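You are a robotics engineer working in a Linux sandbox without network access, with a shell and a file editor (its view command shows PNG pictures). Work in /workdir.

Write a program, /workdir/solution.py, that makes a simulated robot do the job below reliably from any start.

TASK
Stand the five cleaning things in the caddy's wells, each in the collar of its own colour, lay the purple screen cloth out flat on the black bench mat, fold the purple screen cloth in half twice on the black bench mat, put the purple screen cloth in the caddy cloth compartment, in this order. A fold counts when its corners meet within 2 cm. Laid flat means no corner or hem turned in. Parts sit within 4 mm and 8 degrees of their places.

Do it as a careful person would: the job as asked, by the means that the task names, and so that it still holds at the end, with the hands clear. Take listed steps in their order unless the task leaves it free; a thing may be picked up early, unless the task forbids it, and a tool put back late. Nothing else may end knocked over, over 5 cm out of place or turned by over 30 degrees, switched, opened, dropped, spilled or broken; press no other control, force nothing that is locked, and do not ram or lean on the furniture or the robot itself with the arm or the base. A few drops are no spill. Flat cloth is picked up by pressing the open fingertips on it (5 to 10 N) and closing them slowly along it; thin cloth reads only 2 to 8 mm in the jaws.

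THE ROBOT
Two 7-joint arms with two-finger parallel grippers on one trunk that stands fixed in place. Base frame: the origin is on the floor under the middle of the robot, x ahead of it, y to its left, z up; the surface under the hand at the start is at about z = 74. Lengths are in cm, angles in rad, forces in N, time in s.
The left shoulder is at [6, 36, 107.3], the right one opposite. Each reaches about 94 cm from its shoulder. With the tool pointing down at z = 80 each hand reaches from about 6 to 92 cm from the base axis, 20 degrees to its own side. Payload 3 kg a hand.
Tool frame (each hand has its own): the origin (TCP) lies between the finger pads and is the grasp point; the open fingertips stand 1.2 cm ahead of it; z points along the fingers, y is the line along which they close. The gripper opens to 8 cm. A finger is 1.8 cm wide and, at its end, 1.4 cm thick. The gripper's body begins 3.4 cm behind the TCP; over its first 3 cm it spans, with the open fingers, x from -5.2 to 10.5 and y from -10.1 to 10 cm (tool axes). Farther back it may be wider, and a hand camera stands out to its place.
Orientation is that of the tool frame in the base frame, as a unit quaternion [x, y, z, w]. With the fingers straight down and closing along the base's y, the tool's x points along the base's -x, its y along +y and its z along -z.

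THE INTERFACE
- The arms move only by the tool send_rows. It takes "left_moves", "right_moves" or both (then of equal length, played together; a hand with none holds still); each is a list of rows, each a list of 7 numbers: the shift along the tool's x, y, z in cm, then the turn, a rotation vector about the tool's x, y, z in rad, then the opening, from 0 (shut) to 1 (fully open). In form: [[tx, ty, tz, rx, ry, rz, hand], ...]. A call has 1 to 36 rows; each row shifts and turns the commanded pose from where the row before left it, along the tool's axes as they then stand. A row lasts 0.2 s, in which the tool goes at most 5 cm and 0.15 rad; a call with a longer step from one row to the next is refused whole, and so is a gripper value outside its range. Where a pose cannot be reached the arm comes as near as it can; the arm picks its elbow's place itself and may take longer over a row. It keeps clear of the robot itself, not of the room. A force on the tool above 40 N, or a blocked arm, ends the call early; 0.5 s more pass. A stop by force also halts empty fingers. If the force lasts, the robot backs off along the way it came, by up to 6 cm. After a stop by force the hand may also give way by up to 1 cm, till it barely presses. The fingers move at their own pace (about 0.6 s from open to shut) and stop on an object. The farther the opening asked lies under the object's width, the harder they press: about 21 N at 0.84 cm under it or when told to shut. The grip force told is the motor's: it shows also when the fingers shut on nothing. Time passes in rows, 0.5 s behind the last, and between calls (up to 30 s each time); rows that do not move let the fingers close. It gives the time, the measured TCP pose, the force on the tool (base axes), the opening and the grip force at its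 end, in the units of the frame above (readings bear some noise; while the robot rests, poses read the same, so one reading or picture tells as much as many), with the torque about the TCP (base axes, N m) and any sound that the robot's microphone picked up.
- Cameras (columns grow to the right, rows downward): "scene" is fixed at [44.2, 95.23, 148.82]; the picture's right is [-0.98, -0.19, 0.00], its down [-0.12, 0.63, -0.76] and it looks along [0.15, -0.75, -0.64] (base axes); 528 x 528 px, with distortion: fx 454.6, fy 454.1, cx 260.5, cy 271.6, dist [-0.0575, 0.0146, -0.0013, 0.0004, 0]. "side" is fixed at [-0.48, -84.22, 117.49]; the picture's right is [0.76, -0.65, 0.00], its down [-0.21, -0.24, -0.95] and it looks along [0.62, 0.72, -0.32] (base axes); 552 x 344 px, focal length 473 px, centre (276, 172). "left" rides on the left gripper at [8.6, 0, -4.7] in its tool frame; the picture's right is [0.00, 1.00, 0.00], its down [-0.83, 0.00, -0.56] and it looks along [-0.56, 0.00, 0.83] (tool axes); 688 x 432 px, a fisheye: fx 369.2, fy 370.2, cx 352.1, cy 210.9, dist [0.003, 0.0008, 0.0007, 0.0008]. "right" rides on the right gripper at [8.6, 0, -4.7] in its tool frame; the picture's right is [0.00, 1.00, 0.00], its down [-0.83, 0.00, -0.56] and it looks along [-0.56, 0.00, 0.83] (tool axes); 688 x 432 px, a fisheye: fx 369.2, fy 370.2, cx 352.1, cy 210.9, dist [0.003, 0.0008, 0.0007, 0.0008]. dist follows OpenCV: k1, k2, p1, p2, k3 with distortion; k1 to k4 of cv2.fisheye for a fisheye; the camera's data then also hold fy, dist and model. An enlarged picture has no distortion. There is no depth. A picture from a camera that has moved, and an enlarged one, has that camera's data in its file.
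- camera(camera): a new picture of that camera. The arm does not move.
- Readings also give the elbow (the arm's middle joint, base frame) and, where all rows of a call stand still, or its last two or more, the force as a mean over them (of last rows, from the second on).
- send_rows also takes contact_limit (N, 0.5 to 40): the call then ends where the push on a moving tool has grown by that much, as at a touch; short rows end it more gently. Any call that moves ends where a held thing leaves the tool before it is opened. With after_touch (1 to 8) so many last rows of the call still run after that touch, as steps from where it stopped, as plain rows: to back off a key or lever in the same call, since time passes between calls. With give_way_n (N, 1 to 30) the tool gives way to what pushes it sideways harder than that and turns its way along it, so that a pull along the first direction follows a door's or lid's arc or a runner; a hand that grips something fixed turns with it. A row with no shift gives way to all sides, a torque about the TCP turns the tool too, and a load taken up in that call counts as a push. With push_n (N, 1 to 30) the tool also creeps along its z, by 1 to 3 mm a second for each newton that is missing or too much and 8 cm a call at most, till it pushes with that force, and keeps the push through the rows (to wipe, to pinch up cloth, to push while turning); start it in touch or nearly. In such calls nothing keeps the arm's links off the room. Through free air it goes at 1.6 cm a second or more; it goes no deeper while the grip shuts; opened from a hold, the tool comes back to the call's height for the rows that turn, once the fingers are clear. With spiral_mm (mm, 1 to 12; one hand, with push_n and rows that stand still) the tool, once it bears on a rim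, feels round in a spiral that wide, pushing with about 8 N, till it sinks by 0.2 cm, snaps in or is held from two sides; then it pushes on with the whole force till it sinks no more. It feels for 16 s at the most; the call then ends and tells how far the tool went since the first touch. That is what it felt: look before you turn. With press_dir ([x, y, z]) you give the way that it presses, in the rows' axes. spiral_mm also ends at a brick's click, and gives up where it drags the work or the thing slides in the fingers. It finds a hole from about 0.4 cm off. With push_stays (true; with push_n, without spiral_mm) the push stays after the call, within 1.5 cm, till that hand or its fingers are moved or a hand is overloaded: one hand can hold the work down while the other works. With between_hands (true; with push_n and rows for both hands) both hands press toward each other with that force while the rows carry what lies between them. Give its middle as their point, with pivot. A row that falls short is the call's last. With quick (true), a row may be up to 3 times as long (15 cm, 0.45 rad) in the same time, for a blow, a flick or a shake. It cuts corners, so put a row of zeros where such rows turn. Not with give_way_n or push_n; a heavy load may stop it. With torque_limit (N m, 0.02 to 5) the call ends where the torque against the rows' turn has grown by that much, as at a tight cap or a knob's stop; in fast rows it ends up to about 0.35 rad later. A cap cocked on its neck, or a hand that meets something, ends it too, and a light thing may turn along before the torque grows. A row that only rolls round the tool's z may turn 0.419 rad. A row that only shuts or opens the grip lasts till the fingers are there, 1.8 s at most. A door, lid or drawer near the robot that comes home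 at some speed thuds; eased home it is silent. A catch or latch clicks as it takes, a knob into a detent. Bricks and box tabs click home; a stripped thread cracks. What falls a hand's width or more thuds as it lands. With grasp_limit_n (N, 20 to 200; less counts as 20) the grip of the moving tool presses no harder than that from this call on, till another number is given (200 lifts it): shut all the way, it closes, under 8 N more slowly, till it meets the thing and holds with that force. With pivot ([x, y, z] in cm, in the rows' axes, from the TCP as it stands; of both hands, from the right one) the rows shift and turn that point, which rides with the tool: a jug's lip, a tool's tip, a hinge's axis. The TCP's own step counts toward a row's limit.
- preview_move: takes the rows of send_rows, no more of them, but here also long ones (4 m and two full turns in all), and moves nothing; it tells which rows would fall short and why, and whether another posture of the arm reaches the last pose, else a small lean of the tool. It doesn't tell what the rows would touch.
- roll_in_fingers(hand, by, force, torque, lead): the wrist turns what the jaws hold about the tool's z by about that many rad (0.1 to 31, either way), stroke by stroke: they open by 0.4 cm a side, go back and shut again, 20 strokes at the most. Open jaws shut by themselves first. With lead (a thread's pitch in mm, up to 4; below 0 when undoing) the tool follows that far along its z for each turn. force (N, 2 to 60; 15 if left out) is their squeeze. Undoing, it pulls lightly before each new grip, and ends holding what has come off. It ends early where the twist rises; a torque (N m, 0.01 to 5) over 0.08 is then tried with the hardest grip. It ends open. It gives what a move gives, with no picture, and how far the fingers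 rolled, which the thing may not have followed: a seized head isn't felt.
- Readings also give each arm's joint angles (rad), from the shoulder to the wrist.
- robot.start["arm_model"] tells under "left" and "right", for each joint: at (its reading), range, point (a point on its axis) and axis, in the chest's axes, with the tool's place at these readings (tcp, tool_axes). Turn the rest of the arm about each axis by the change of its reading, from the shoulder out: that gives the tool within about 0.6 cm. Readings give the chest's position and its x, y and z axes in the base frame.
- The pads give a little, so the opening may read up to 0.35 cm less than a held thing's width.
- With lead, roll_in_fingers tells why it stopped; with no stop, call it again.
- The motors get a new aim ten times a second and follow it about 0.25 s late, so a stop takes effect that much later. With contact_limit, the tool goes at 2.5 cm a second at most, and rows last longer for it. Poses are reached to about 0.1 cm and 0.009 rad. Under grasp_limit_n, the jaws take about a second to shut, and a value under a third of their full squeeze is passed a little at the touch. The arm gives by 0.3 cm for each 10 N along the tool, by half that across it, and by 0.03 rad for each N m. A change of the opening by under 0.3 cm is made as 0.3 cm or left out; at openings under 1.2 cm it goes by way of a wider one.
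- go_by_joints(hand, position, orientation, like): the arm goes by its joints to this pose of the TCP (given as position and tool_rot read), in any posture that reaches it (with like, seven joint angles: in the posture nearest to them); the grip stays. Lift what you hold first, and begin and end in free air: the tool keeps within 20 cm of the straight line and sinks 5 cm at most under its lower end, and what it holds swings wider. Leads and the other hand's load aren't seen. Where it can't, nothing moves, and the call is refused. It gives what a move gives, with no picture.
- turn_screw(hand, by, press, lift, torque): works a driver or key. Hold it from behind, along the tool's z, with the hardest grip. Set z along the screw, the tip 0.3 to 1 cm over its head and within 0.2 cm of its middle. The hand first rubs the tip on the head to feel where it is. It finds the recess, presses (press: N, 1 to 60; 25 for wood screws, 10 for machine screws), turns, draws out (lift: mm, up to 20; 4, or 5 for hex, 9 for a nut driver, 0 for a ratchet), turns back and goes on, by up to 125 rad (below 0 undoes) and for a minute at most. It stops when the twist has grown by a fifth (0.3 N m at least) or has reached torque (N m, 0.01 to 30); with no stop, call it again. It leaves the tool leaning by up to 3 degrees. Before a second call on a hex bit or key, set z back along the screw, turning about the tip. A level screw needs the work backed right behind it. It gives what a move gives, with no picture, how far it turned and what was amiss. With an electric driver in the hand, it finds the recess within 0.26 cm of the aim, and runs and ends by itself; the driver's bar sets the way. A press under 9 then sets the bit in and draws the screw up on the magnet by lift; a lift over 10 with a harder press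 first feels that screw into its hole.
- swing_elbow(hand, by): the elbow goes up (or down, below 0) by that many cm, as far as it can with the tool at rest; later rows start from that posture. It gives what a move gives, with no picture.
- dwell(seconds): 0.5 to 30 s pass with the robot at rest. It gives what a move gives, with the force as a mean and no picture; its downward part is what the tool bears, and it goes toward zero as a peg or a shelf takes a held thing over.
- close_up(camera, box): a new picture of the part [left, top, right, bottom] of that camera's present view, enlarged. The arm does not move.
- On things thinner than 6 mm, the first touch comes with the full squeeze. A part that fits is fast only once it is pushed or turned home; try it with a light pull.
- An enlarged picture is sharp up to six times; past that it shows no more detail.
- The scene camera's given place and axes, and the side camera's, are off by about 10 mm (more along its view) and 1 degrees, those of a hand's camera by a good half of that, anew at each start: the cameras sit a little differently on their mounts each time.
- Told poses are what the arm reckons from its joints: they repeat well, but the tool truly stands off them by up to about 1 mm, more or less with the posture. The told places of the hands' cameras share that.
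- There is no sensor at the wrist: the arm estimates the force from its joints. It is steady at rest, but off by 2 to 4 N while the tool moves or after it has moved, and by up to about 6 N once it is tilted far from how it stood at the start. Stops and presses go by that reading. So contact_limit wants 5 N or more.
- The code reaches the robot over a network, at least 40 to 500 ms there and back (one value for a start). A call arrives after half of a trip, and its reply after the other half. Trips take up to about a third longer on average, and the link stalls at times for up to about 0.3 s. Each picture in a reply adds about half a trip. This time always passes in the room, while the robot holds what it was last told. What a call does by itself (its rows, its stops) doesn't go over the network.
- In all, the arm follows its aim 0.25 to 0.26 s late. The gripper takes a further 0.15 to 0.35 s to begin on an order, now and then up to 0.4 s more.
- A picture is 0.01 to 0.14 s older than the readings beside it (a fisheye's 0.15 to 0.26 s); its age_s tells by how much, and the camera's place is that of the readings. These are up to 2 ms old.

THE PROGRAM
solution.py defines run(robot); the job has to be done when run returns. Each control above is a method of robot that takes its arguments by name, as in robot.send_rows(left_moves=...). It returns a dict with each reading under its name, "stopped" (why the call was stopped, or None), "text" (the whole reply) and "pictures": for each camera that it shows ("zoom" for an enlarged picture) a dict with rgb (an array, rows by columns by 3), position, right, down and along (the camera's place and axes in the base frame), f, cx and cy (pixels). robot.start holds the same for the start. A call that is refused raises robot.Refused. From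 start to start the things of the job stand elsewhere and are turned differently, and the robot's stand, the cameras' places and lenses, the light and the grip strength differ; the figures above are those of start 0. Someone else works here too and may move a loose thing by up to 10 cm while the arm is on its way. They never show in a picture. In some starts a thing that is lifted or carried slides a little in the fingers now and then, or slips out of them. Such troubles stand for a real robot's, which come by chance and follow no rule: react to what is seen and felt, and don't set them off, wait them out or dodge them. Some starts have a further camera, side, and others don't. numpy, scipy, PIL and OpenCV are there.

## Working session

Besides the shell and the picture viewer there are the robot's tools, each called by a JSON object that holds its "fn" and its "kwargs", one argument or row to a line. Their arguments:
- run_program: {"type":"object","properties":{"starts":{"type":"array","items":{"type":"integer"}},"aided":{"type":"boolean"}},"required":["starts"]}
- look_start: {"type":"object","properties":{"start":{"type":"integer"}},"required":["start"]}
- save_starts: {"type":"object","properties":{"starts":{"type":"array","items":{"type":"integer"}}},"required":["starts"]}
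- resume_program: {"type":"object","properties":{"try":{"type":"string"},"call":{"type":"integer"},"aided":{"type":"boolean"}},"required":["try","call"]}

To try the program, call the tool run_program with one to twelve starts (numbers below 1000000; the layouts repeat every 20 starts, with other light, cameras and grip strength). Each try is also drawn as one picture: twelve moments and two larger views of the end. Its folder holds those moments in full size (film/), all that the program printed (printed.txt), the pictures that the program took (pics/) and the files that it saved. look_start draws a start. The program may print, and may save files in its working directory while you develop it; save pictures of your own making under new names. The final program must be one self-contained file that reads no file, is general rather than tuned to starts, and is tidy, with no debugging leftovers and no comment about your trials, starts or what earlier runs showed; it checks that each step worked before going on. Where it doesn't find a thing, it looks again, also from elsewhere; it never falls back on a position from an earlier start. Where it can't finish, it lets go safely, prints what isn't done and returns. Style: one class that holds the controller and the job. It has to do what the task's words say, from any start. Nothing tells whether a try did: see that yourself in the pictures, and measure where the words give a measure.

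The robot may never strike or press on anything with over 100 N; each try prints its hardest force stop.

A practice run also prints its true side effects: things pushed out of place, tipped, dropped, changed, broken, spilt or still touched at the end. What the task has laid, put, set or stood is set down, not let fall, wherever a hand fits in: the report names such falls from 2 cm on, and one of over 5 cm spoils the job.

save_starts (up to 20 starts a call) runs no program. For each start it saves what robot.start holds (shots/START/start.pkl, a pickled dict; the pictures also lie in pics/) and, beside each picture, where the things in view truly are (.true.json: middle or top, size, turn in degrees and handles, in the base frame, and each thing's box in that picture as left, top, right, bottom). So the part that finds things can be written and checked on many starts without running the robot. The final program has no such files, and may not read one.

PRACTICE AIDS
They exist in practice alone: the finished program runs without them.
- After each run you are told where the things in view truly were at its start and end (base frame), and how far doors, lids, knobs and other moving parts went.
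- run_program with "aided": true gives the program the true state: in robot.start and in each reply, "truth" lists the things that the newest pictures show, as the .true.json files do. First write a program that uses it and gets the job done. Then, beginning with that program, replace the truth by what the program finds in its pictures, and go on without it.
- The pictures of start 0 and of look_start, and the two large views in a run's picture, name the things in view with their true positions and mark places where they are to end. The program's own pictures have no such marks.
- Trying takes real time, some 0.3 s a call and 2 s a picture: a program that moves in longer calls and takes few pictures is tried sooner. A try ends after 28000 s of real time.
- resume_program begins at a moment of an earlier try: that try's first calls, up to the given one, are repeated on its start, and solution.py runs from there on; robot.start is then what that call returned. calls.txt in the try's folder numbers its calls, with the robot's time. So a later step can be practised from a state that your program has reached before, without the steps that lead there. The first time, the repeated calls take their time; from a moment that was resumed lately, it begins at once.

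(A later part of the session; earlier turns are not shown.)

```bash
cd /workdir && cat src/60_clothsee.py src/90_run.py
```

```text
    # ------------------------------------------------------------------ seeing the cloth

    def cloth_shape(self, view):
        """The cloth's outline on the bench, counter-clockwise and evenly spaced, or None."""
        low, tint = self.on_mat(-32, -62), self.tint(view, PURPLE)
        purple = self.coloured(view, PURPLE) & ndimage.binary_dilation(tint > 0.25 * np.percentile(tint, 99.5), iterations=2)
        mask, seen = self.from_above(view, purple.astype(np.float32), low, low + [64, 130], CELL, BENCH + 0.1)
        mask = ndimage.binary_opening(ndimage.binary_closing(seen & (mask > 0.5), iterations=2))
        contours, _ = cv2.findContours(mask.astype(np.uint8), cv2.RETR_EXTERNAL, cv2.CHAIN_APPROX_NONE)
        contour = max(contours, key=cv2.contourArea, default=None)
        if contour is None or cv2.contourArea(contour) * CELL ** 2 < 6:
            return None
        cells = contour[:, 0, ::-1]
        points = ndimage.gaussian_filter1d(low + cells * CELL, 1.2, axis=0, mode="wrap")
        if cv2.contourArea(points.astype(np.float32), oriented=True) < 0:
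            points, cells = points[::-1], cells[::-1]
        sure = ~ndimage.binary_dilation(~seen, iterations=3)[tuple(cells.T)]
        run = np.r_[0, np.cumsum(np.linalg.norm(np.diff(points, axis=0), axis=1))]
        even = np.arange(0, run[-1], CELL)
        points = np.column_stack([np.interp(even, run, column) for column in points.T])
        shape = SimpleNamespace(view=view, points=points, sure=np.interp(even, run, sure) > 0.99,
                                area=cv2.contourArea(contour) * CELL ** 2, middle=low + np.argwhere(mask).mean(0) * CELL)
        shape.corners = self.corners(shape)
        return shape

    def corners(self, shape):
        """The outline's pointed places, each with its two edges and how far it is from a flat right angle."""
        points, reach = shape.points, int(2.5 / CELL)
        before, after = points - np.roll(points, reach, 0), np.roll(points, -reach, 0) - points
        turn = np.degrees(np.arctan2(before[:, 0] * after[:, 1] - before[:, 1] * after[:, 0], np.sum(before * after, 1)))
        found = []
        for k in np.flatnonzero((turn == ndimage.maximum_filter1d(turn, 2 * reach, mode="wrap")) & (turn > 35)):
            arcs = [(k + way * np.arange(int(0.7 / CELL), int(4.5 / CELL))) % len(points) for way in (1, -1)]
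            if not shape.sure[np.r_[k, arcs[0][:12], arcs[1][:12]]].all():
                continue
            middles = np.array([points[arc].mean(0) for arc in arcs])
            edges = np.array([np.linalg.svd(points[arc] - middle)[2][0] for arc, middle in zip(arcs, middles)])
            edges *= np.sign(np.sum(edges * (middles - points[k]), 1))[:, None]
            normals = edges[:, ::-1] * [-1, 1]
            angle = np.degrees(np.arccos(np.clip(edges[0] @ edges[1], -1, 1)))
            if not 15 < angle < 150:
                continue
            tip = np.linalg.solve(normals, np.sum(normals * middles, 1))
            waviness = max(np.std((points[arc] - middle) @ normal) for arc, middle, normal in zip(arcs, middles, normals))
            blunt = np.linalg.norm(points - tip, axis=1).min()
            found.append(SimpleNamespace(tip=tip if blunt < 0.6 else points[k], edges=edges, inward=self.unit(edges.sum(0)),
                                         angle=angle, index=k, flaw=abs(angle - 88) / 20 + waviness / 0.15 + blunt / 0.6))
        return found

    def rectangle(self, shape):
        """The least rectangle round an outline: its size and how much of it is filled; also the four
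        points where the cloth's hems would meet, and how far the outline stays from each of them."""
        box = cv2.boxPoints(cv2.minAreaRect(shape.points.astype(np.float32))).astype(float)
        ends = box[np.argsort(box @ self.heading(self.mat[2]))].reshape(2, 2, 2)
        corners = np.array([end[np.argsort(-end[:, 1])] for end in ends])
        depth, width = corners[1, 0] - corners[0, 0], corners[0, 0] - corners[0, 1]
        size = np.linalg.norm([depth, width], axis=1)
        tips = []
        for corner in corners.reshape(4, 2):
            ways = self.unit([depth, width])
            ways *= np.sign(ways @ (box.mean(0) - corner))[:, None]
            local = (shape.points - corner) @ ways.T
            hems = [local[(np.abs(local[:, 1 - k] - 5.5) < 2) & (local[:, k] < size[k] / 2), k] for k in (0, 1)]
            tips.append(corner + [np.median(hem) if len(hem) else 0.0 for hem in hems] @ ways)
        return SimpleNamespace(tips=np.array(tips), size=size, inward=self.unit(depth), leftward=self.unit(width),
                               middle=box.mean(0), filled=shape.area / size.prod(), shape=shape,
                               gaps=cdist(tips, shape.points).min(1))

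    def side(self, box, way):
        """The middle of that side of a rectangle's cloth which faces a way."""
        offsets = box.shape.points - box.middle
        return box.middle + way * np.median((offsets @ way)[(np.abs(offsets @ [-way[1], way[0]]) < 3.5) & (offsets @ way > 0)])

    def form(self, box, slack=0.0):
        """1, 2 or 3 where a rectangle is the cloth laid flat, neatly folded once or neatly folded twice; else 0."""
        for form, size, over, filled, gap in ((1, (CLOTH, CLOTH), 3.2, 0.945, 1.1),
                                              (2, (CLOTH / 2, CLOTH), 2.4, 0.935, 1.2),
                                              (3, (CLOTH / 2, CLOTH / 2), 2.55, 0.9, (1.2, 0.9, 2.6, 1.8))):
            excess = box.size - size
            if (-0.5 < excess.min() and excess.sum() < over + slack and box.filled > filled - slack / 100
                    and np.all(box.gaps - slack < gap)):
                return form
        return 0

    def waviness(self, box, way):
        """How far the side of a folded packet that faces a way strays from a straight line."""
        along, out = np.transpose((box.shape.points - box.middle) @ np.transpose([[-way[1], way[0]], way]))
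        side = (np.abs(along) < 6.3) & (out > 0)
        return np.ptp(out[side] - np.polyval(np.polyfit(along[side], out[side], 1), along[side]))

    def shading(self, view, origin, ways, spans, blur):
        """How steeply the cloth's shading changes, as it does at ridges and hems, on a grid along two ways."""
        steps = np.stack(np.meshgrid(*(np.arange(*span, 0.25) for span in spans)), -1)
        pixels = self.project(view, self.at_height(origin + steps @ ways, BENCH + 0.1))
        shade = np.log(self.sample(cv2.GaussianBlur(self.grey(view), (0, 0), blur), pixels) + 5)
        return steps, np.hypot(*np.gradient(shade, 0.25))

    def ridges(self, box, origin, spans, blur, share):
        """The slope of shading that a share of part of a packet, well inside its outline, stays under."""
        ways = np.array([box.inward, box.leftward])
        steps, slopes = self.shading(box.shape.view, origin, ways, spans, blur)
        inside = cdist(origin + steps.reshape(-1, 2) @ ways, box.shape.points).min(1) > 0.6
        return np.percentile(slopes.ravel()[inside], share)

    def neat(self, box, slack):
        """Whether a packet on the mat shows no stray corner at its hems, no ridge that would draw one in,
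        and no corner that stands up."""
        return (self.waviness(box, -box.inward) < 0.42 + slack / 2
                and self.ridges(box, box.middle, ((-6.5, 4.5), (-5.0, 6.0)), 2.9, 98) < 0.17 + slack / 8
                and self.ridges(box, box.tips[1], [(0.7, 4.5)] * 2, 1.5, 95) < 0.145 + slack / 8)

    def tidy(self, box, slack):
        """Whether a packet in the compartment is still square, with straight hems and none of them turned back."""
        return (15.0 < box.size.min() and box.size.max() < 18.2 + slack and box.filled > 0.89 - slack / 20
                and max(self.waviness(box, -way) for way in (box.inward, box.leftward)) < 1.15 + slack
                and self.ridges(box, box.middle, [(-6.2, 6.2)] * 2, 1.5, 98) < 0.2 + slack / 8)

    def hem_depth(self, view, point, inward):
        """How far inward from a point the cloth begins, seen between the open fingers."""
        depth, across = np.arange(-1.5, 4.5, 0.04), np.linspace(-1.2, 1.2, 15)
        pixels = self.project(view, self.at_height(self.placed([*point, self.bearing(inward)], *np.meshgrid(depth, across)), BENCH + 0.1))
        tint = self.sample(self.tint(view, PURPLE), pixels).mean(0)
        return depth[np.argmax(tint > 0.3 * np.percentile(tint, 80))]

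    def trailing(self, shape, direction):
        """The well formed corner that lies farthest in a direction, or else the outline's farthest point."""
        tip = shape.points[np.argmax(shape.points @ direction)]
        inward = self.bearing(shape.points[np.linalg.norm(shape.points - tip, axis=1) < 6].mean(0) - tip)
        blunt = SimpleNamespace(tip=tip, edges=self.heading(inward + np.array([-45, 45])).T, angle=90, flaw=3.5)
        corners = [c for c in shape.corners if c.tip @ direction > tip @ direction - 4 and c.angle < 125]
        return max([*corners, blunt], key=lambda c: c.tip @ direction - 2 * c.flaw)

    def roughness(self, view, corner):
        """How much the shading shows of folds or other layers just inside a corner."""
        steps, slopes = self.shading(view, corner.tip, corner.edges, [(0.8, 6.5)] * 2, 1.0)
        return np.percentile(slopes[steps.sum(-1) < 8], 90)

    def best_corner(self, shape):
        """The corner that lies flattest and freest of those which the right hand can take, or None."""
        rated = [(c.flaw + self.roughness(shape.view, c) / 0.15, c) for c in shape.corners if self.can_take("right", c, 1)]
        return min((option for option in rated if option[0] < 3.3), key=lambda option: option[0], default=(0, None))[1]

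    def hem_ends(self, shape):
        """Two clean corners with a whole hem between them, the one for the left hand first, or None. A cloth
        that lies nearly flat is rather taken so that it turns over, which brings up what is tucked under it."""
        options = []
        for a, b in ((a, b) for a in shape.corners for b in shape.corners if max(a.flaw, b.flaw) < 2.0):
            way, line = self.unit(a.tip - b.tip), self.bearing(a.tip - b.tip)
            hem = int(np.argmax(a.edges @ -way))
            if (-2.4 < np.linalg.norm(a.tip - b.tip) - CLOTH < 1.5 and min(a.edges[hem] @ -way, b.edges[1 - hem] @ way) > 0.95
                    and -25 < line < 140 and self.can_take("left", a, hem) and self.can_take("right", b, 1 - hem)):
                options.append((a.flaw + b.flaw + abs(line - 90) / 60 + 1.5 * (hem != (shape.area > 900)), (a, b)))
        return min(options, key=lambda option: option[0], default=(0, None))[1]

    # ------------------------------------------------------------------ the job

    def work(self):
        self.survey()
        self.find_things()
        self.stock_caddy()
        self.cloth_place = self.heap[:, :2].mean(0) if len(self.heap) else None
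        self.do_cloth()
        self.heap = np.zeros((0, 3))
        self.locate_caddy()
        self.stock_caddy()
        for hand in HANDS:
            self.park(hand)

    def give_up(self, trouble):
        """Tell what is not done, put down whatever is held and take the hands away."""
        undone = [f"stand the {name} in its well" for name in THINGS if name not in self.stocked] + list(CLOTH_STEPS[self.stage:])
        print(f"Stopped because {trouble}. Not done: {'; '.join(undone) or 'the last look at the caddy'}.")
        try:
            if self.held and self.holding(self.held.hand, self.held):
                self.set_down(self.held.hand, self.held)
            self.let_down()
            for hand in HANDS:
                self.park(hand)
        except Unfinished as further:
            print(f"The hands could not be taken away: {further}.")


def run(robot):
    job = Job(robot)
    try:
        job.work()
    except Unfinished as trouble:
        job.give_up(trouble)
```

```bash
cd /workdir && cat src/70_cloth.py
```

```text
    # ------------------------------------------------------------------ handling the cloth

    def spot(self, depth, across=0.0, height=BENCH):
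        """A point at a depth from the bench's front edge, across from the lane that both hands reach well."""
        return self.at_height(self.on_mat(depth - FRONT, np.clip(-self.mat[1] - 2, -8.0, 4.0) + across), height)

    def leaning(self, yaw, lean, toward):
        """The stance at a yaw in which the fingers lean toward a bearing."""
        return (yaw, *(lean * self.heading(toward - yaw)))

    def pose_at(self, hand, position, yaw):
        """A position with the stance at this yaw that leans least and still reaches it."""
        stances = [self.leaning(yaw, lean, self.azimuth(hand, position)) for lean in (0, 4, -4, 8, -8, 12, -12, 16, 20)]
        return np.array(position, float), next((s for s in stances if self.reaches(hand, position, s, 0.7)), stances[0])

    def can_take(self, hand, corner, hem):
        """Whether a corner lies on the bench where a hand, in line with one of its hems, gets both fingertips onto it."""
        if any(np.linalg.norm(corner.tip - tip) < 2.0 for tip in self.missed_corners):
            return False
        point = self.at_height(corner.tip + 3 * corner.inward, BENCH + 2)
        position, stance = self.pose_at(hand, point, self.easy_yaw(hand, point, self.bearing(corner.edges[hem])))
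        return corner.tip[0] > self.spot(0.5)[0] and self.reaches(hand, position, stance, 0.7) and abs(stance[2]) < 5

    def overlook(self, hand, point, height=40.0):
        """The cloth's outline, seen from nearly straight above a point, or None."""
        for pitch in (-25, -15, -5, 5, 15):
            sight = self.heading(pitch + 27)
            eye = self.at_height(point, BENCH) + height * np.array([-sight[1], 0, sight[0]])
            position = eye - self.tool(0, pitch) @ [8.6, 0, -4.7]
            if self.reaches(hand, position, (0, pitch), 1.0):
                break
        self.travel(hand, position, (0, pitch), 0.2)
        return self.cloth_shape(self.look(hand))

    def find_cloth(self, height=46.0):
        """The cloth's outline, looked for first where it was left and then all over the bench."""
        for place in (self.cloth_place, self.spot(21), self.on_mat(-3, -41), self.on_mat(-3, 35)):
            shape = None
            for _ in range(0 if place is None else 3):
                hand = "left" if place[1] > self.spot(21, 6)[1] else "right"
                self.use(hand)
                shape = self.overlook(hand, place, height)
                if not shape or shape.sure.mean() > 0.99:
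                    break
                place, height = shape.middle, 46.0
            if shape:
                self.cloth_place = shape.middle
                return shape
        raise Unfinished("the cloth was not found")

    def has_cloth(self, *hands):
        return all(0.07 < self.width(hand) < 1.5 and self.opening[hand] == 0 for hand in hands)

    def apart(self):
        return float(np.linalg.norm(self.position("left") - self.position("right")))

    def hover(self, poses, gap):
        """Bring one or both hands over their poses; two of them turn before they come near each other."""
        if len(poses) == 2:
            self.move(**{h: [(self.at_height(p, 92.0) + [0, SIDE[h] * max(17 - abs(p[1] - self.spot(0)[1]), 0), 0], s, gap / 8)]
                         for h, (p, s) in poses.items()})
        self.move(**{h: [(self.at_height(p, 89.0), s, gap / 8)] for h, (p, s) in poses.items()})

    def touch(self, poses, gap, force):
        """Set the fingertips of one or both hands, gap apart, down on the cloth."""
        self.move(step=2.0, **{h: [(self.at_height(p, BENCH + 4.8), s, gap / 8)] for h, (p, s) in poses.items()})
        self.check(all(self.arrived(h, self.at_height(p, BENCH + 4.8), s, 0.6) for h, (p, s) in poses.items()),
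                   "a hand did not reach the cloth")
        self.move(step=0.8, options={"contact_limit": 8}, **{h: [(self.at_height(p, BENCH + TIP + 0.65),)] for h, (p, _) in poses.items()})
        self.send({h: [[0.0] * 6 + [gap / 8]] * 2 for h in poses}, push_n=force)

    def gather(self, hands, gap, toward):
        """Close the pressed fingertips slowly; the finger on the side `toward` stays in place."""
        for _ in range(3):
            gaps = np.r_[gap, np.arange(gap - 0.4, 1.3, -0.4), [g for g in (0.9, 0.45) if g < gap], [0.0] * 4]
            ways = {h: self.at_height(toward, 0.0) @ self.orientation(h) / 2 for h in hands}
            rows = {h: [[*(ways[h] * shut).tolist(), 0.0, 0.0, 0.0, g / 8] for g, shut in zip(gaps, -np.diff(np.r_[gap, gaps]))]
                    for h in hands}
            if not self.send(rows, push_n=PRESS):
                return
            gap = max(0.0, *(self.width(h) for h in hands))

    def nip(self, hands, gap, toward=(0.0, 0.0)):
        """Gather the cloth under the pressed fingertips and lift it a little; returns whether the hands hold it."""
        self.gather(hands, gap, toward)
        self.move(step=0.6, rest=1, **{h: [(self.position(h) + 1.3 * UP, None, 0.0)] for h in hands})
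        if self.has_cloth(*hands):
            return True
        self.release(*hands)
        return False

    def pinch(self, poses, gap, toward=(0.0, 0.0)):
        self.touch(poses, gap, PRESS)
        return self.nip(poses, gap, toward)

    def lift_off(self, *hands):
        self.move(step=2.0, **{h: [(self.at_height(self.position(h), max(89.0, self.position(h)[2])),)] for h in hands})

    def release(self, *hands, gap=4.0):
        """Open the fingers where they are and lift them off."""
        self.move(rest=3, **{h: [(None, None, gap / 8)] for h in hands})
        self.lift_off(*hands)

    def take(self, hand, corner, hem, along=1.3, across=3.2, gap=4.0):
        """Pinch the cloth at a corner, a little along one of its hems, closing along the other."""
        self.missed_corners.append(corner.tip)
        for attempt in range(3):
            yaw = self.easy_yaw(hand, corner.tip, self.bearing(corner.edges[hem]))
            if not -185 < SIDE[hand] * (yaw - self.azimuth(hand, corner.tip)) < 95:
                yaw -= 180 * np.sign(yaw)
            self.travel(hand, *self.pose_at(hand, self.at_height(corner.tip, 89.0), yaw), 0.2)
            shape = self.cloth_shape(self.look(hand))
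            self.check(shape and cdist([corner.tip], shape.points).min() < 2.0, "the cloth's corner was not where it had been seen")
            corner = min((c for c in shape.corners if np.linalg.norm(c.tip - corner.tip) < 2.5), key=lambda c: c.flaw, default=corner)
            yaw += self.wrap(self.bearing(corner.edges[hem]) - yaw, 180)
            point = corner.tip + (along + 0.3 * attempt) * corner.edges[hem] + (across + 0.5 * attempt) * corner.edges[1 - hem]
            if self.pinch({hand: self.pose_at(hand, self.at_height(point, BENCH + 2), yaw)}, gap + 0.8 * attempt):
                self.missed_corners.clear()
                return
        raise Unfinished("the cloth's corner could not be pinched")

    def tow(self, step=2.5, **paths):
        """Lead the held cloth along a path for each hand."""
        self.check(not self.move(step=step, rest=1, **paths) and self.has_cloth(*paths), "the cloth was lost on the way")

    def lead(self, hand, points, yaw, step=2.5):
        """Lead the cloth with one hand through points given as (depth, across, height)."""
        self.tow(step, **{hand: [self.pose_at(hand, self.spot(*point), yaw) for point in points]})

    def lead_both(self, points, apart, yaws=(-90, 90), step=2.5):
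        """The same with both hands side by side; the points are for the middle between them."""
        self.tow(step, **{hand: [self.pose_at(hand, self.spot(depth, across + SIDE[hand] * apart / 2, height), yaw)
                                 for depth, across, height in points] for hand, yaw in zip(HANDS, yaws)})

    def pause(self):
        """Let the hanging cloth come to rest."""
        self.call("dwell", seconds=1.5)

    def stretch(self, most):
        """Draw the hands apart until the cloth between them is taut; returns how far apart they are."""
        self.go("left", self.position("left") + [0, max(most - self.apart(), 0.1), 0], step=0.25, options={"contact_limit": 5})
        return self.apart()

    def let_down(self):
        """Lower whatever cloth the hands still hold onto the mat, let go, and take the hands away."""
        hands = [hand for hand in HANDS if self.has_cloth(hand)]
        if len(hands) == 1:
            self.park(HANDS[hands[0] == "left"])
        if hands:
            middle = np.mean([self.position(hand) for hand in hands], axis=0)
            if middle[2] > 80 or middle[0] < self.spot(3)[0]:
                goal = self.spot(18, 0, 78.5)
                shifts = [self.at_height(goal, max(middle[2], 86.0)) - middle, goal - middle]
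                self.move(step=2.5, **{hand: [(self.position(hand) + shift,) for shift in shifts] for hand in hands})
                self.cloth_place = goal[:2]
            self.release(*hands)
        self.part()

    def part(self):
        """Lift both hands and take them to their own sides."""
        self.lift_off(*HANDS)
        if self.apart() < 34:
            self.move(**{h: [(self.position(h) + [0, SIDE[h] * 14, 3],)] for h in HANDS})

    # ------------------------------------------------------------------ laying the cloth out

    def toss(self, shape, attempt):
        """Take the cloth up at one place and trail it out on the mat, so that the corner farthest from there lies
        free. Returns that corner."""
        reach = shape.points - shape.middle
        farthest = np.argmax(np.linalg.norm(reach, axis=1)) + int(0.3 * attempt * len(reach))
        point = shape.middle + reach[farthest % len(reach)] * (0.55 if attempt and self.within(self.mat, shape.middle, MAT / 2) else 0.0)
        hand = "right" if self.reaches("right", self.at_height(point, BENCH + TIP), (0, 0), 0.5) else "left"
        self.use(hand)
        pose = self.pose_at(hand, self.at_height(point, BENCH + 3.5), 0)
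        self.travel(hand, self.at_height(pose[0], 90.0), pose[1], 0.75)
        self.go(hand, pose[0], step=1.0, options={"contact_limit": 6})
        self.move(rest=3, **{hand: [(None, None, 0.0)]})
        self.check(self.has_cloth(hand) or self.pinch({hand: pose}, 5.0), "the cloth could not be taken up")
        self.cloth_place = self.spot(19, -6)[:2]
        start = -34 if hand == "right" else -10
        self.tow(3.0, **{hand: [self.pose_at(hand, point, 0) for point in (self.at_height(pose[0], 112.0), self.spot(19, start, 114.0))]})
        self.pause()
        self.lead(hand, [(19, start, 106.0), (19, 5, 80.0), (19, 11, 78.0)], 0, 3.0)
        self.release(hand)
        self.use("right")
        return self.free_corner("right", self.spot(21, -10), -90)

    def free_corner(self, hand, point, way):
        shape = self.overlook(hand, point)
        self.check(shape, "the cloth was not where it had been laid")
        return self.trailing(shape, self.heading(way))

    def hold_across(self, first):
        """Get two opposite corners into the hands: trailed by one, the cloth shows the other at its end."""
        self.use("right")
        self.take("right", first, 1)
        self.cloth_place = self.spot(17, -16)[:2]
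        across = self.position("right")[1] - self.spot(0)[1]
        self.lead("right", [(19, across / 2, 100.0), (17, 7, 121.0)], 135, 3.5)
        self.pause()
        self.lead("right", [(17, 7, 118.5), (17, -2, 114.5), (17, -12, 109.0), (17, -35, 83.0), (17, -42, 77.5)], 135, 3.0)
        corner = self.free_corner("left", self.spot(17, -6), 90)
        self.check(np.linalg.norm(corner.tip - self.position("right")[:2]) > 33.0, "the opposite corner did not lie free")
        self.take("left", corner, 1, 1.5, 6.5)

    def hold_along(self):
        """Trail the cloth by its diagonal, which shows a third corner, and move the left hand to that one."""
        yaws = (self.stance("left")[0] + self.wrap(-45 - self.stance("left")[0], 180), 135)
        near = max(4.0, 36.0 - self.spot(0)[0])
        self.cloth_place = self.spot(near + 18)[:2]
        self.lead_both([(17, -10, 96.0), (near + 4, -1, 103.0)], np.clip(self.apart() - 4, 24, 28), yaws, 3.0)
        apart = self.stretch(40.0) - 1.2
        self.check(apart > 31.0, "the cloth was not held by opposite corners")
        self.pause()
        self.lead_both([(near + depth, -1, height) for depth, height in ((0, 102.0), (0, 98.5), (6, 95.5), (11, 91.5), (23, 80.0), (27, 78.0))],
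                       apart, yaws)
        self.release("left")
        self.go("right", None, self.leaning(135, 24, 80))
        corner = self.free_corner("left", self.spot(near + 14), 195)
        hem = self.position("right")[:2] - corner.tip
        self.check(21 < np.linalg.norm(hem) < 32, "no neighbouring corner lay free")
        self.take("left", corner, int(np.argmax(corner.edges @ hem)))

    def take_hem(self, ends):
        """Take two neighbouring corners, one in each hand, and turn the hem between them across the bench."""
        self.use("right")
        for hand, corner, other in (("right", ends[1], ends[0]), ("left", ends[0], ends[1])):
            self.take(hand, corner, int(np.argmax(corner.edges @ (other.tip - corner.tip))))
        line, middle = self.bearing(ends[0].tip - ends[1].tip), (self.position("left") + self.position("right")) / 2
        middles = np.linspace(self.at_height(middle, 92.0), self.spot(22, 0, 98.0), 6)
        self.tow_pair([self.pair(middle, turned, 25.0, 0, (12, 12)) for middle, turned in zip(middles, np.linspace(line, 90, 6))], 2.5)

    def lay(self):
        """Lay the cloth down toward the robot. Where enough of it lies on the mat, the hem that was held
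        is let go over the bench's edge, where it unfolds."""
        self.cloth_place = self.spot(19)[:2]
        self.lead_both([(22, 0, 98.0), (20, 0, 109.0)], np.clip(self.apart() - 2, 21, 22), step=3.0)
        apart = self.stretch(28.5) - 0.7
        self.check(apart > 22.0, "the cloth was not held by the ends of a hem")
        self.pause()
        self.lead_both([(34, 0, 109.0), (34, 0, 105.5), (27, 0, 102.0), (21, 0, 97.5), (6, 0, 82.0)], apart, step=2.0)
        view = self.look("left")
        band = [self.spot(depth, across) for depth in (17, 18, 19) for across in range(-9, 10)]
        self.check(np.mean(self.sample(self.coloured(view, PURPLE), self.project(view, band))) > 0.7, "the cloth did not hang open")
        self.lead_both([(5, 0, 81.0), (-3, 0, 77.5)], apart, step=2.0)
        self.release(*HANDS)
        self.use("right")
        shape = self.overlook("right", self.spot(15), 42.0)
        self.check(shape, "the cloth was not where it had been laid")
        self.draw_back(self.rectangle(shape))

    def draw_back(self, box):
        """Press on the cloth's far side and slide it back from the bench's edge onto the mat, which smooths it."""
        points = ndimage.gaussian_filter1d(box.shape.points, 2, axis=0, mode="wrap")
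        places = {h: points[np.argmax(points @ [1.0, SIDE[h]])] - [2.4, SIDE[h] * 2.8] for h in HANDS}
        spread = places["left"] - places["right"]
        if spread[1] < 22.5 or abs(spread[0]) > 8:
            far = np.median(points[points[:, 0] > points[:, 0].max() - 2], axis=0)
            places = {"left" if far[1] > self.spot(0)[1] else "right": far + 4 * self.unit(box.shape.middle - far)}
            self.use(*places)
        poses = {h: self.pose_at(h, self.at_height(place, BENCH + 2), -SIDE[h] * 30) for h, place in places.items()}
        self.hover(poses, 0.0)
        self.touch(poses, 0.0, 6.5)
        goals = {h: self.pose_at(h, [self.spot(35.0)[0], *self.position(h)[1:]], -SIDE[h] * 30) for h in poses}
        self.move(step=0.7, rest=1, options={"push_n": 6.5}, **{h: [goal] for h, goal in goals.items()})
        self.part()
        self.cloth_place = self.spot(22)[:2]

    def smooth(self, box):
        """Brush the corners that are curled in outward with a shut fingertip."""
        for tip in box.tips[box.gaps > 0.75]:
            hand, out = "left" if tip[1] > box.middle[1] else "right", self.unit(tip - box.middle)
            yaw = self.wrap(self.bearing(out) + SIDE[hand] * 20, 180) - SIDE[hand] * 20
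            end, stance = self.pose_at(hand, self.at_height(tip, BENCH + TIP + 0.4), yaw)
            start = end - 7.0 * self.at_height(out, 0.0)
            self.use(hand)
            self.travel(hand, start + 3 * UP, stance, 0.0)
            self.move(step=0.4, rest=2, options={"contact_limit": 8}, **{hand: [(start,), (end,)]})
            self.lift_off(hand)
```

```bash
cd /workdir && cat src/80_fold.py
```

```text
    # ------------------------------------------------------------------ folding and stowing the cloth

    def pair(self, middle, line, apart, lean=0.0, splay=(0.0, 0.0)):
        """Poses of two hands that hold a fold whose line runs from the right hand to the left one. Both lean
        their fingers by lean to the left of that line, and by splay toward each other."""
        return {h: (middle + SIDE[h] * apart / 2 * self.at_height(self.heading(line), 0.0),
                    (line - 90 - SIDE[h] * 90, pitch, -SIDE[h] * lean)) for h, pitch in zip(HANDS, splay)}

    def tow_pair(self, pairs, step=1.5):
        self.tow(step, **{h: [pair[h] for pair in pairs] for h in HANDS})

    def withdraw(self):
        """Let go of a fold and draw the fingers out along it before they are lifted, so that they take nothing along."""
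        line = self.unit(self.position("left") - self.position("right"))
        self.move(rest=3, **{h: [(self.position(h) + 0.3 * UP, None, 3.0 / 8)] for h in HANDS})
        self.move(step=1.0, **{h: [(self.position(h) + SIDE[h] * 3.5 * line + UP,)] for h in HANDS})
        self.lift_off(*HANDS)

    def fold_once(self, box):
        """Lift the flat cloth by the line across its middle and draw it, doubled, over the bench's edge onto the mat."""
        line = self.bearing(box.leftward)
        poses = {h: (self.side(box, SIDE[h] * box.leftward) - SIDE[h] * 2.0 * box.leftward, (line - 90 - SIDE[h] * 90, 0, 0))
                 for h in HANDS}
        self.hover(poses, 4.5)
        self.check(self.pinch(poses, 4.5), "the cloth's sides could not be pinched")
        apart, middle = self.apart(), (self.position("left") + self.position("right")) / 2
        self.tow_pair([self.pair(self.at_height(middle, 93.0), line, apart)])
        self.draw_over_edge(apart, -3.0, max(21.5, 58.5 - self.spot(0)[0]))

    def draw_over_edge(self, apart, start, end, splay=(0.0, 0.0)):
        """Lower a hanging fold before the bench and draw it over the edge onto the mat, from one depth to
        another, so that its own weight keeps both halves smooth."""
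        way = ((start, 93.0, 10), (start, 83.0, 12), (5, 77.5, 12), (9, 76.3, 22), (end, 76.0, 22))
        self.tow_pair([self.pair(self.spot(depth, 0, height), self.mat[2] + 90, apart, lean, splay) for depth, height, lean in way])
        self.withdraw()
        self.cloth_place = self.spot(end - 6.5)[:2]

    def push_back(self, hem, inward, force):
        """Push the upper layer back from the open hem with the pressed fingertips, until their heels are over the
        lower layer. Where that one comes along, both are slid back and False is returned."""
        start, depths = self.position("right"), []
        for _ in range(4):
            heel = self.position("right") + self.orientation("right") @ HEEL
            depths.append((self.hem_depth(self.look("right"), hem, inward), (heel[:2] - hem) @ inward))
            missing, moved = depths[-1][0] + 0.5 - depths[-1][1], np.subtract(depths[-1], depths[0])
            if missing < 0.15:
                return True
            if len(depths) > 3 or moved[0] > 0.75 * moved[1] + 0.1:
                break
            goal = self.position("right") + min(missing, 1.6) * self.at_height(inward, 0.0)
            self.move(step=0.3, rest=1, options={"push_n": force}, right=[(None,), (goal,)])
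        self.go("right", self.at_height(start, self.position("right")[2]), step=0.3, rest=1, options={"push_n": force})
        self.go("right", self.position("right") + 3 * UP, step=1.0)
        return False

    def stand_on_lower_layer(self, box):
        """Rock the right hand's fingertips onto the lower hem of the folded cloth, as a pinch holds only the layer
        that it stands on; the upper one then rides on it."""
        hem, line = self.side(box, -box.inward), self.bearing(box.inward)
        self.use("right")
        self.hover({"right": (hem, (line, -2.5, 0))}, 4.5)
        for depth, force in ((0.05, 5), (0.4, 3.5), (0.9, 4)):
            self.touch({"right": (hem + depth * box.inward, (line, -2.5, 0))}, 4.5, force)
            if self.push_back(hem, box.inward, force):
                heel = self.position("right") + self.orientation("right") @ HEEL
                self.move(turn=3.0, rest=2, options={"push_n": 5},
                          right=[(heel - self.tool(line, pitch) @ HEEL, (line, pitch, 0)) for pitch in (6, 12, 18)])
                return
        raise Unfinished("the lower layer could not be bared")

    def fold_again(self, box):
        """Lift the folded strip by the line across its middle and draw it, doubled again, onto the mat."""
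        line = self.bearing(box.inward)
        self.stand_on_lower_layer(box)
        crease = {"left": (self.side(box, box.inward) - 1.3 * box.inward, (line - 180, 10, 0))}
        self.hover(crease, 4.5)
        self.touch(crease, 4.5, PRESS)
        self.check(self.nip(HANDS, 4.5), "the folded cloth could not be pinched")
        apart, middle = self.apart(), (self.position("left") + self.position("right")) / 2
        self.tow_pair([self.pair(self.at_height(middle, 93.0), turned, apart, 0, (10, 15)) for turned in np.linspace(line + 10, 90, 9)])
        self.draw_over_edge(apart, max(-5.5, 27.0 - self.spot(0)[0]), 21.5, (10, 15))
        self.part()

    def in_compartment(self, across, height):
        return self.at_height(self.placed(self.caddy, COMPARTMENT, across), height)

    def grip_roll(self, place, lean):
        """Pinch the packet's last fold, leaning so that one finger runs on the mat and the other stands on the cloth."""
        shape = self.overlook("left", place, 30.0)
        self.check(shape and self.shown(self.rectangle(shape), self.slack + 0.15) == 3, "the packet did not lie neatly")
        box = self.rectangle(shape)
        poses = {"left": (self.side(box, box.inward) + (lean / 15 - 0.7) * box.inward, (self.bearing(box.inward) - 90, 0, -lean))}
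        self.hover(poses, 4.0)
        return self.pinch(poses, 4.0, -box.inward)

    def stow(self, box):
        """Grip the packet by its last fold and trail it round, over the caddy's wall, into the compartment."""
        self.locate_caddy()
        self.check(any(self.grip_roll(box.middle, lean) for lean in (8, 13, 5, 10)), "the packet could not be gripped")
        start, yaw = self.position("left"), self.caddy[2]
        bend = [(self.at_height(start + [ahead, aside, 0], height), (yaw + turned - 90, 0, -12))
                for ahead, aside, height, turned in ((1.5, 0, 79.0, 0), (4, 2, 80.0, 22), (5, 6, 80.5, 48), (4.5, 11, 81.0, 72))]
        run = [(self.in_compartment(across, height), (yaw, 0, -12)) for across, height in ((-14, 81.3), (-8, 82.0), (2, 79.0), (7.3, 77.0))]
        self.tow(1.2, left=bend + run)
        self.go("left", self.in_compartment(6.5, 77.0), None, 0.2, rest=3)
        self.lift_off("left")
        self.cloth_place = self.in_compartment(0, BENCH)[:2]

    def curl(self, box, tip):
        """How high a packet's loose corners stand over the rest of its right side: seen at a slant from the left,
        they reach out beyond the outline seen from above."""
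        edge = self.side(box, -box.leftward)
        self.use("left")
        self.travel("left", self.at_height(edge - 20 * self.heading(-65), 89.0), (-65, 20), 0.2)
        shape = self.cloth_shape(self.look("left"))
        if not shape:
            return np.inf
        out = (shape.points - edge) @ -box.leftward
        side, eye = shape.points[out > min(out.max(), 0.0) - 1.0], shape.view.origin
        beyond = cdist(side, box.shape.points).min(1)
        rise = beyond[np.abs((side - tip) @ box.inward) < 5].max(initial=0.0) - np.median(beyond)
        return rise * (eye[2] - BENCH) / ((eye[:2] - edge) @ box.leftward)

    def shown(self, box, slack):
        """How many of the cloth's steps look done."""
        if self.within([*self.in_compartment(0, BENCH)[:2], self.caddy[2]], box.shape.points, 10.2).all():
            return 4 if self.tidy(box, slack) else 0
        form = self.form(box, slack) if self.within(self.mat, box.shape.points, MAT / 2 + 0.2).all() else 0
        return form if form < 3 or self.neat(box, slack) else 0

    def next_step(self, box, tried):
        """The step that follows from how the cloth lies, or None where it has to be laid out anew."""
        flat = self.form(box, 1.5) == 1
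        depths = box.shape.points[:, 0] - self.spot(0)[0]
        if depths.min() < (2.8 if flat else 0.8) and depths.max() < (36 if flat else 33) and tried.count(self.draw_back) < 2:
            return self.draw_back
        if flat and box.gaps.max() > (0.8, 1.1, np.inf)[tried.count(self.smooth)]:
            return self.smooth
        step = (None, self.fold_once, self.fold_again, self.stow)[self.stage]
        return step if tried.count(step) < 2 else None

    def spread(self, shape, attempt):
        """Lay the cloth out: by a whole hem where one shows, else from a free corner, else from a heap.
        Neither of the first two is tried more than a few times running."""
        ends = self.hem_ends(shape) if shape.area > 450 and self.ways.count("hem") < 3 else None
        corner = self.best_corner(shape) if attempt and self.ways.count("corner") < 3 else None
        self.ways = [*self.ways[-2:], "hem" if ends else "corner" if corner else "heap"]
        if ends:
            self.take_hem(ends)
        else:
            self.hold_across(corner or self.toss(shape, attempt))
            self.hold_along()
        self.lay()

    def do_cloth(self):
        """Look at the cloth and do what follows from how it lies, until it is stowed."""
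        attempts, tried, step = 0, [], None
        while True:
            box = self.rectangle(self.find_cloth(34.0 if step in (self.fold_once, self.fold_again, self.stow) else 46.0))
            self.slack = np.clip(0.07 * (attempts - 5), 0.0, 0.8)
            shown = self.shown(box, self.slack)
            self.stage = shown if shown <= self.stage + 1 else 0
            if self.stage > 2 and self.curl(box, box.tips[1 if self.stage == 3 else 3]) > 1.1 + self.slack:
                self.stage = 0
            if self.stage == len(CLOTH_STEPS):
                return
            step = self.next_step(box, tried)
            self.check(step or attempts < 18, "the cloth did not come to lie as it should")
            try:
                if step:
                    tried.append(step)
                    step(box)
                else:
                    attempts, tried, self.stage = attempts + 1, [], 0
                    self.spread(box.shape, attempts - 1)
            except Unfinished as trouble:
                print(f"Trying again, as {trouble}.")
                self.let_down()
```

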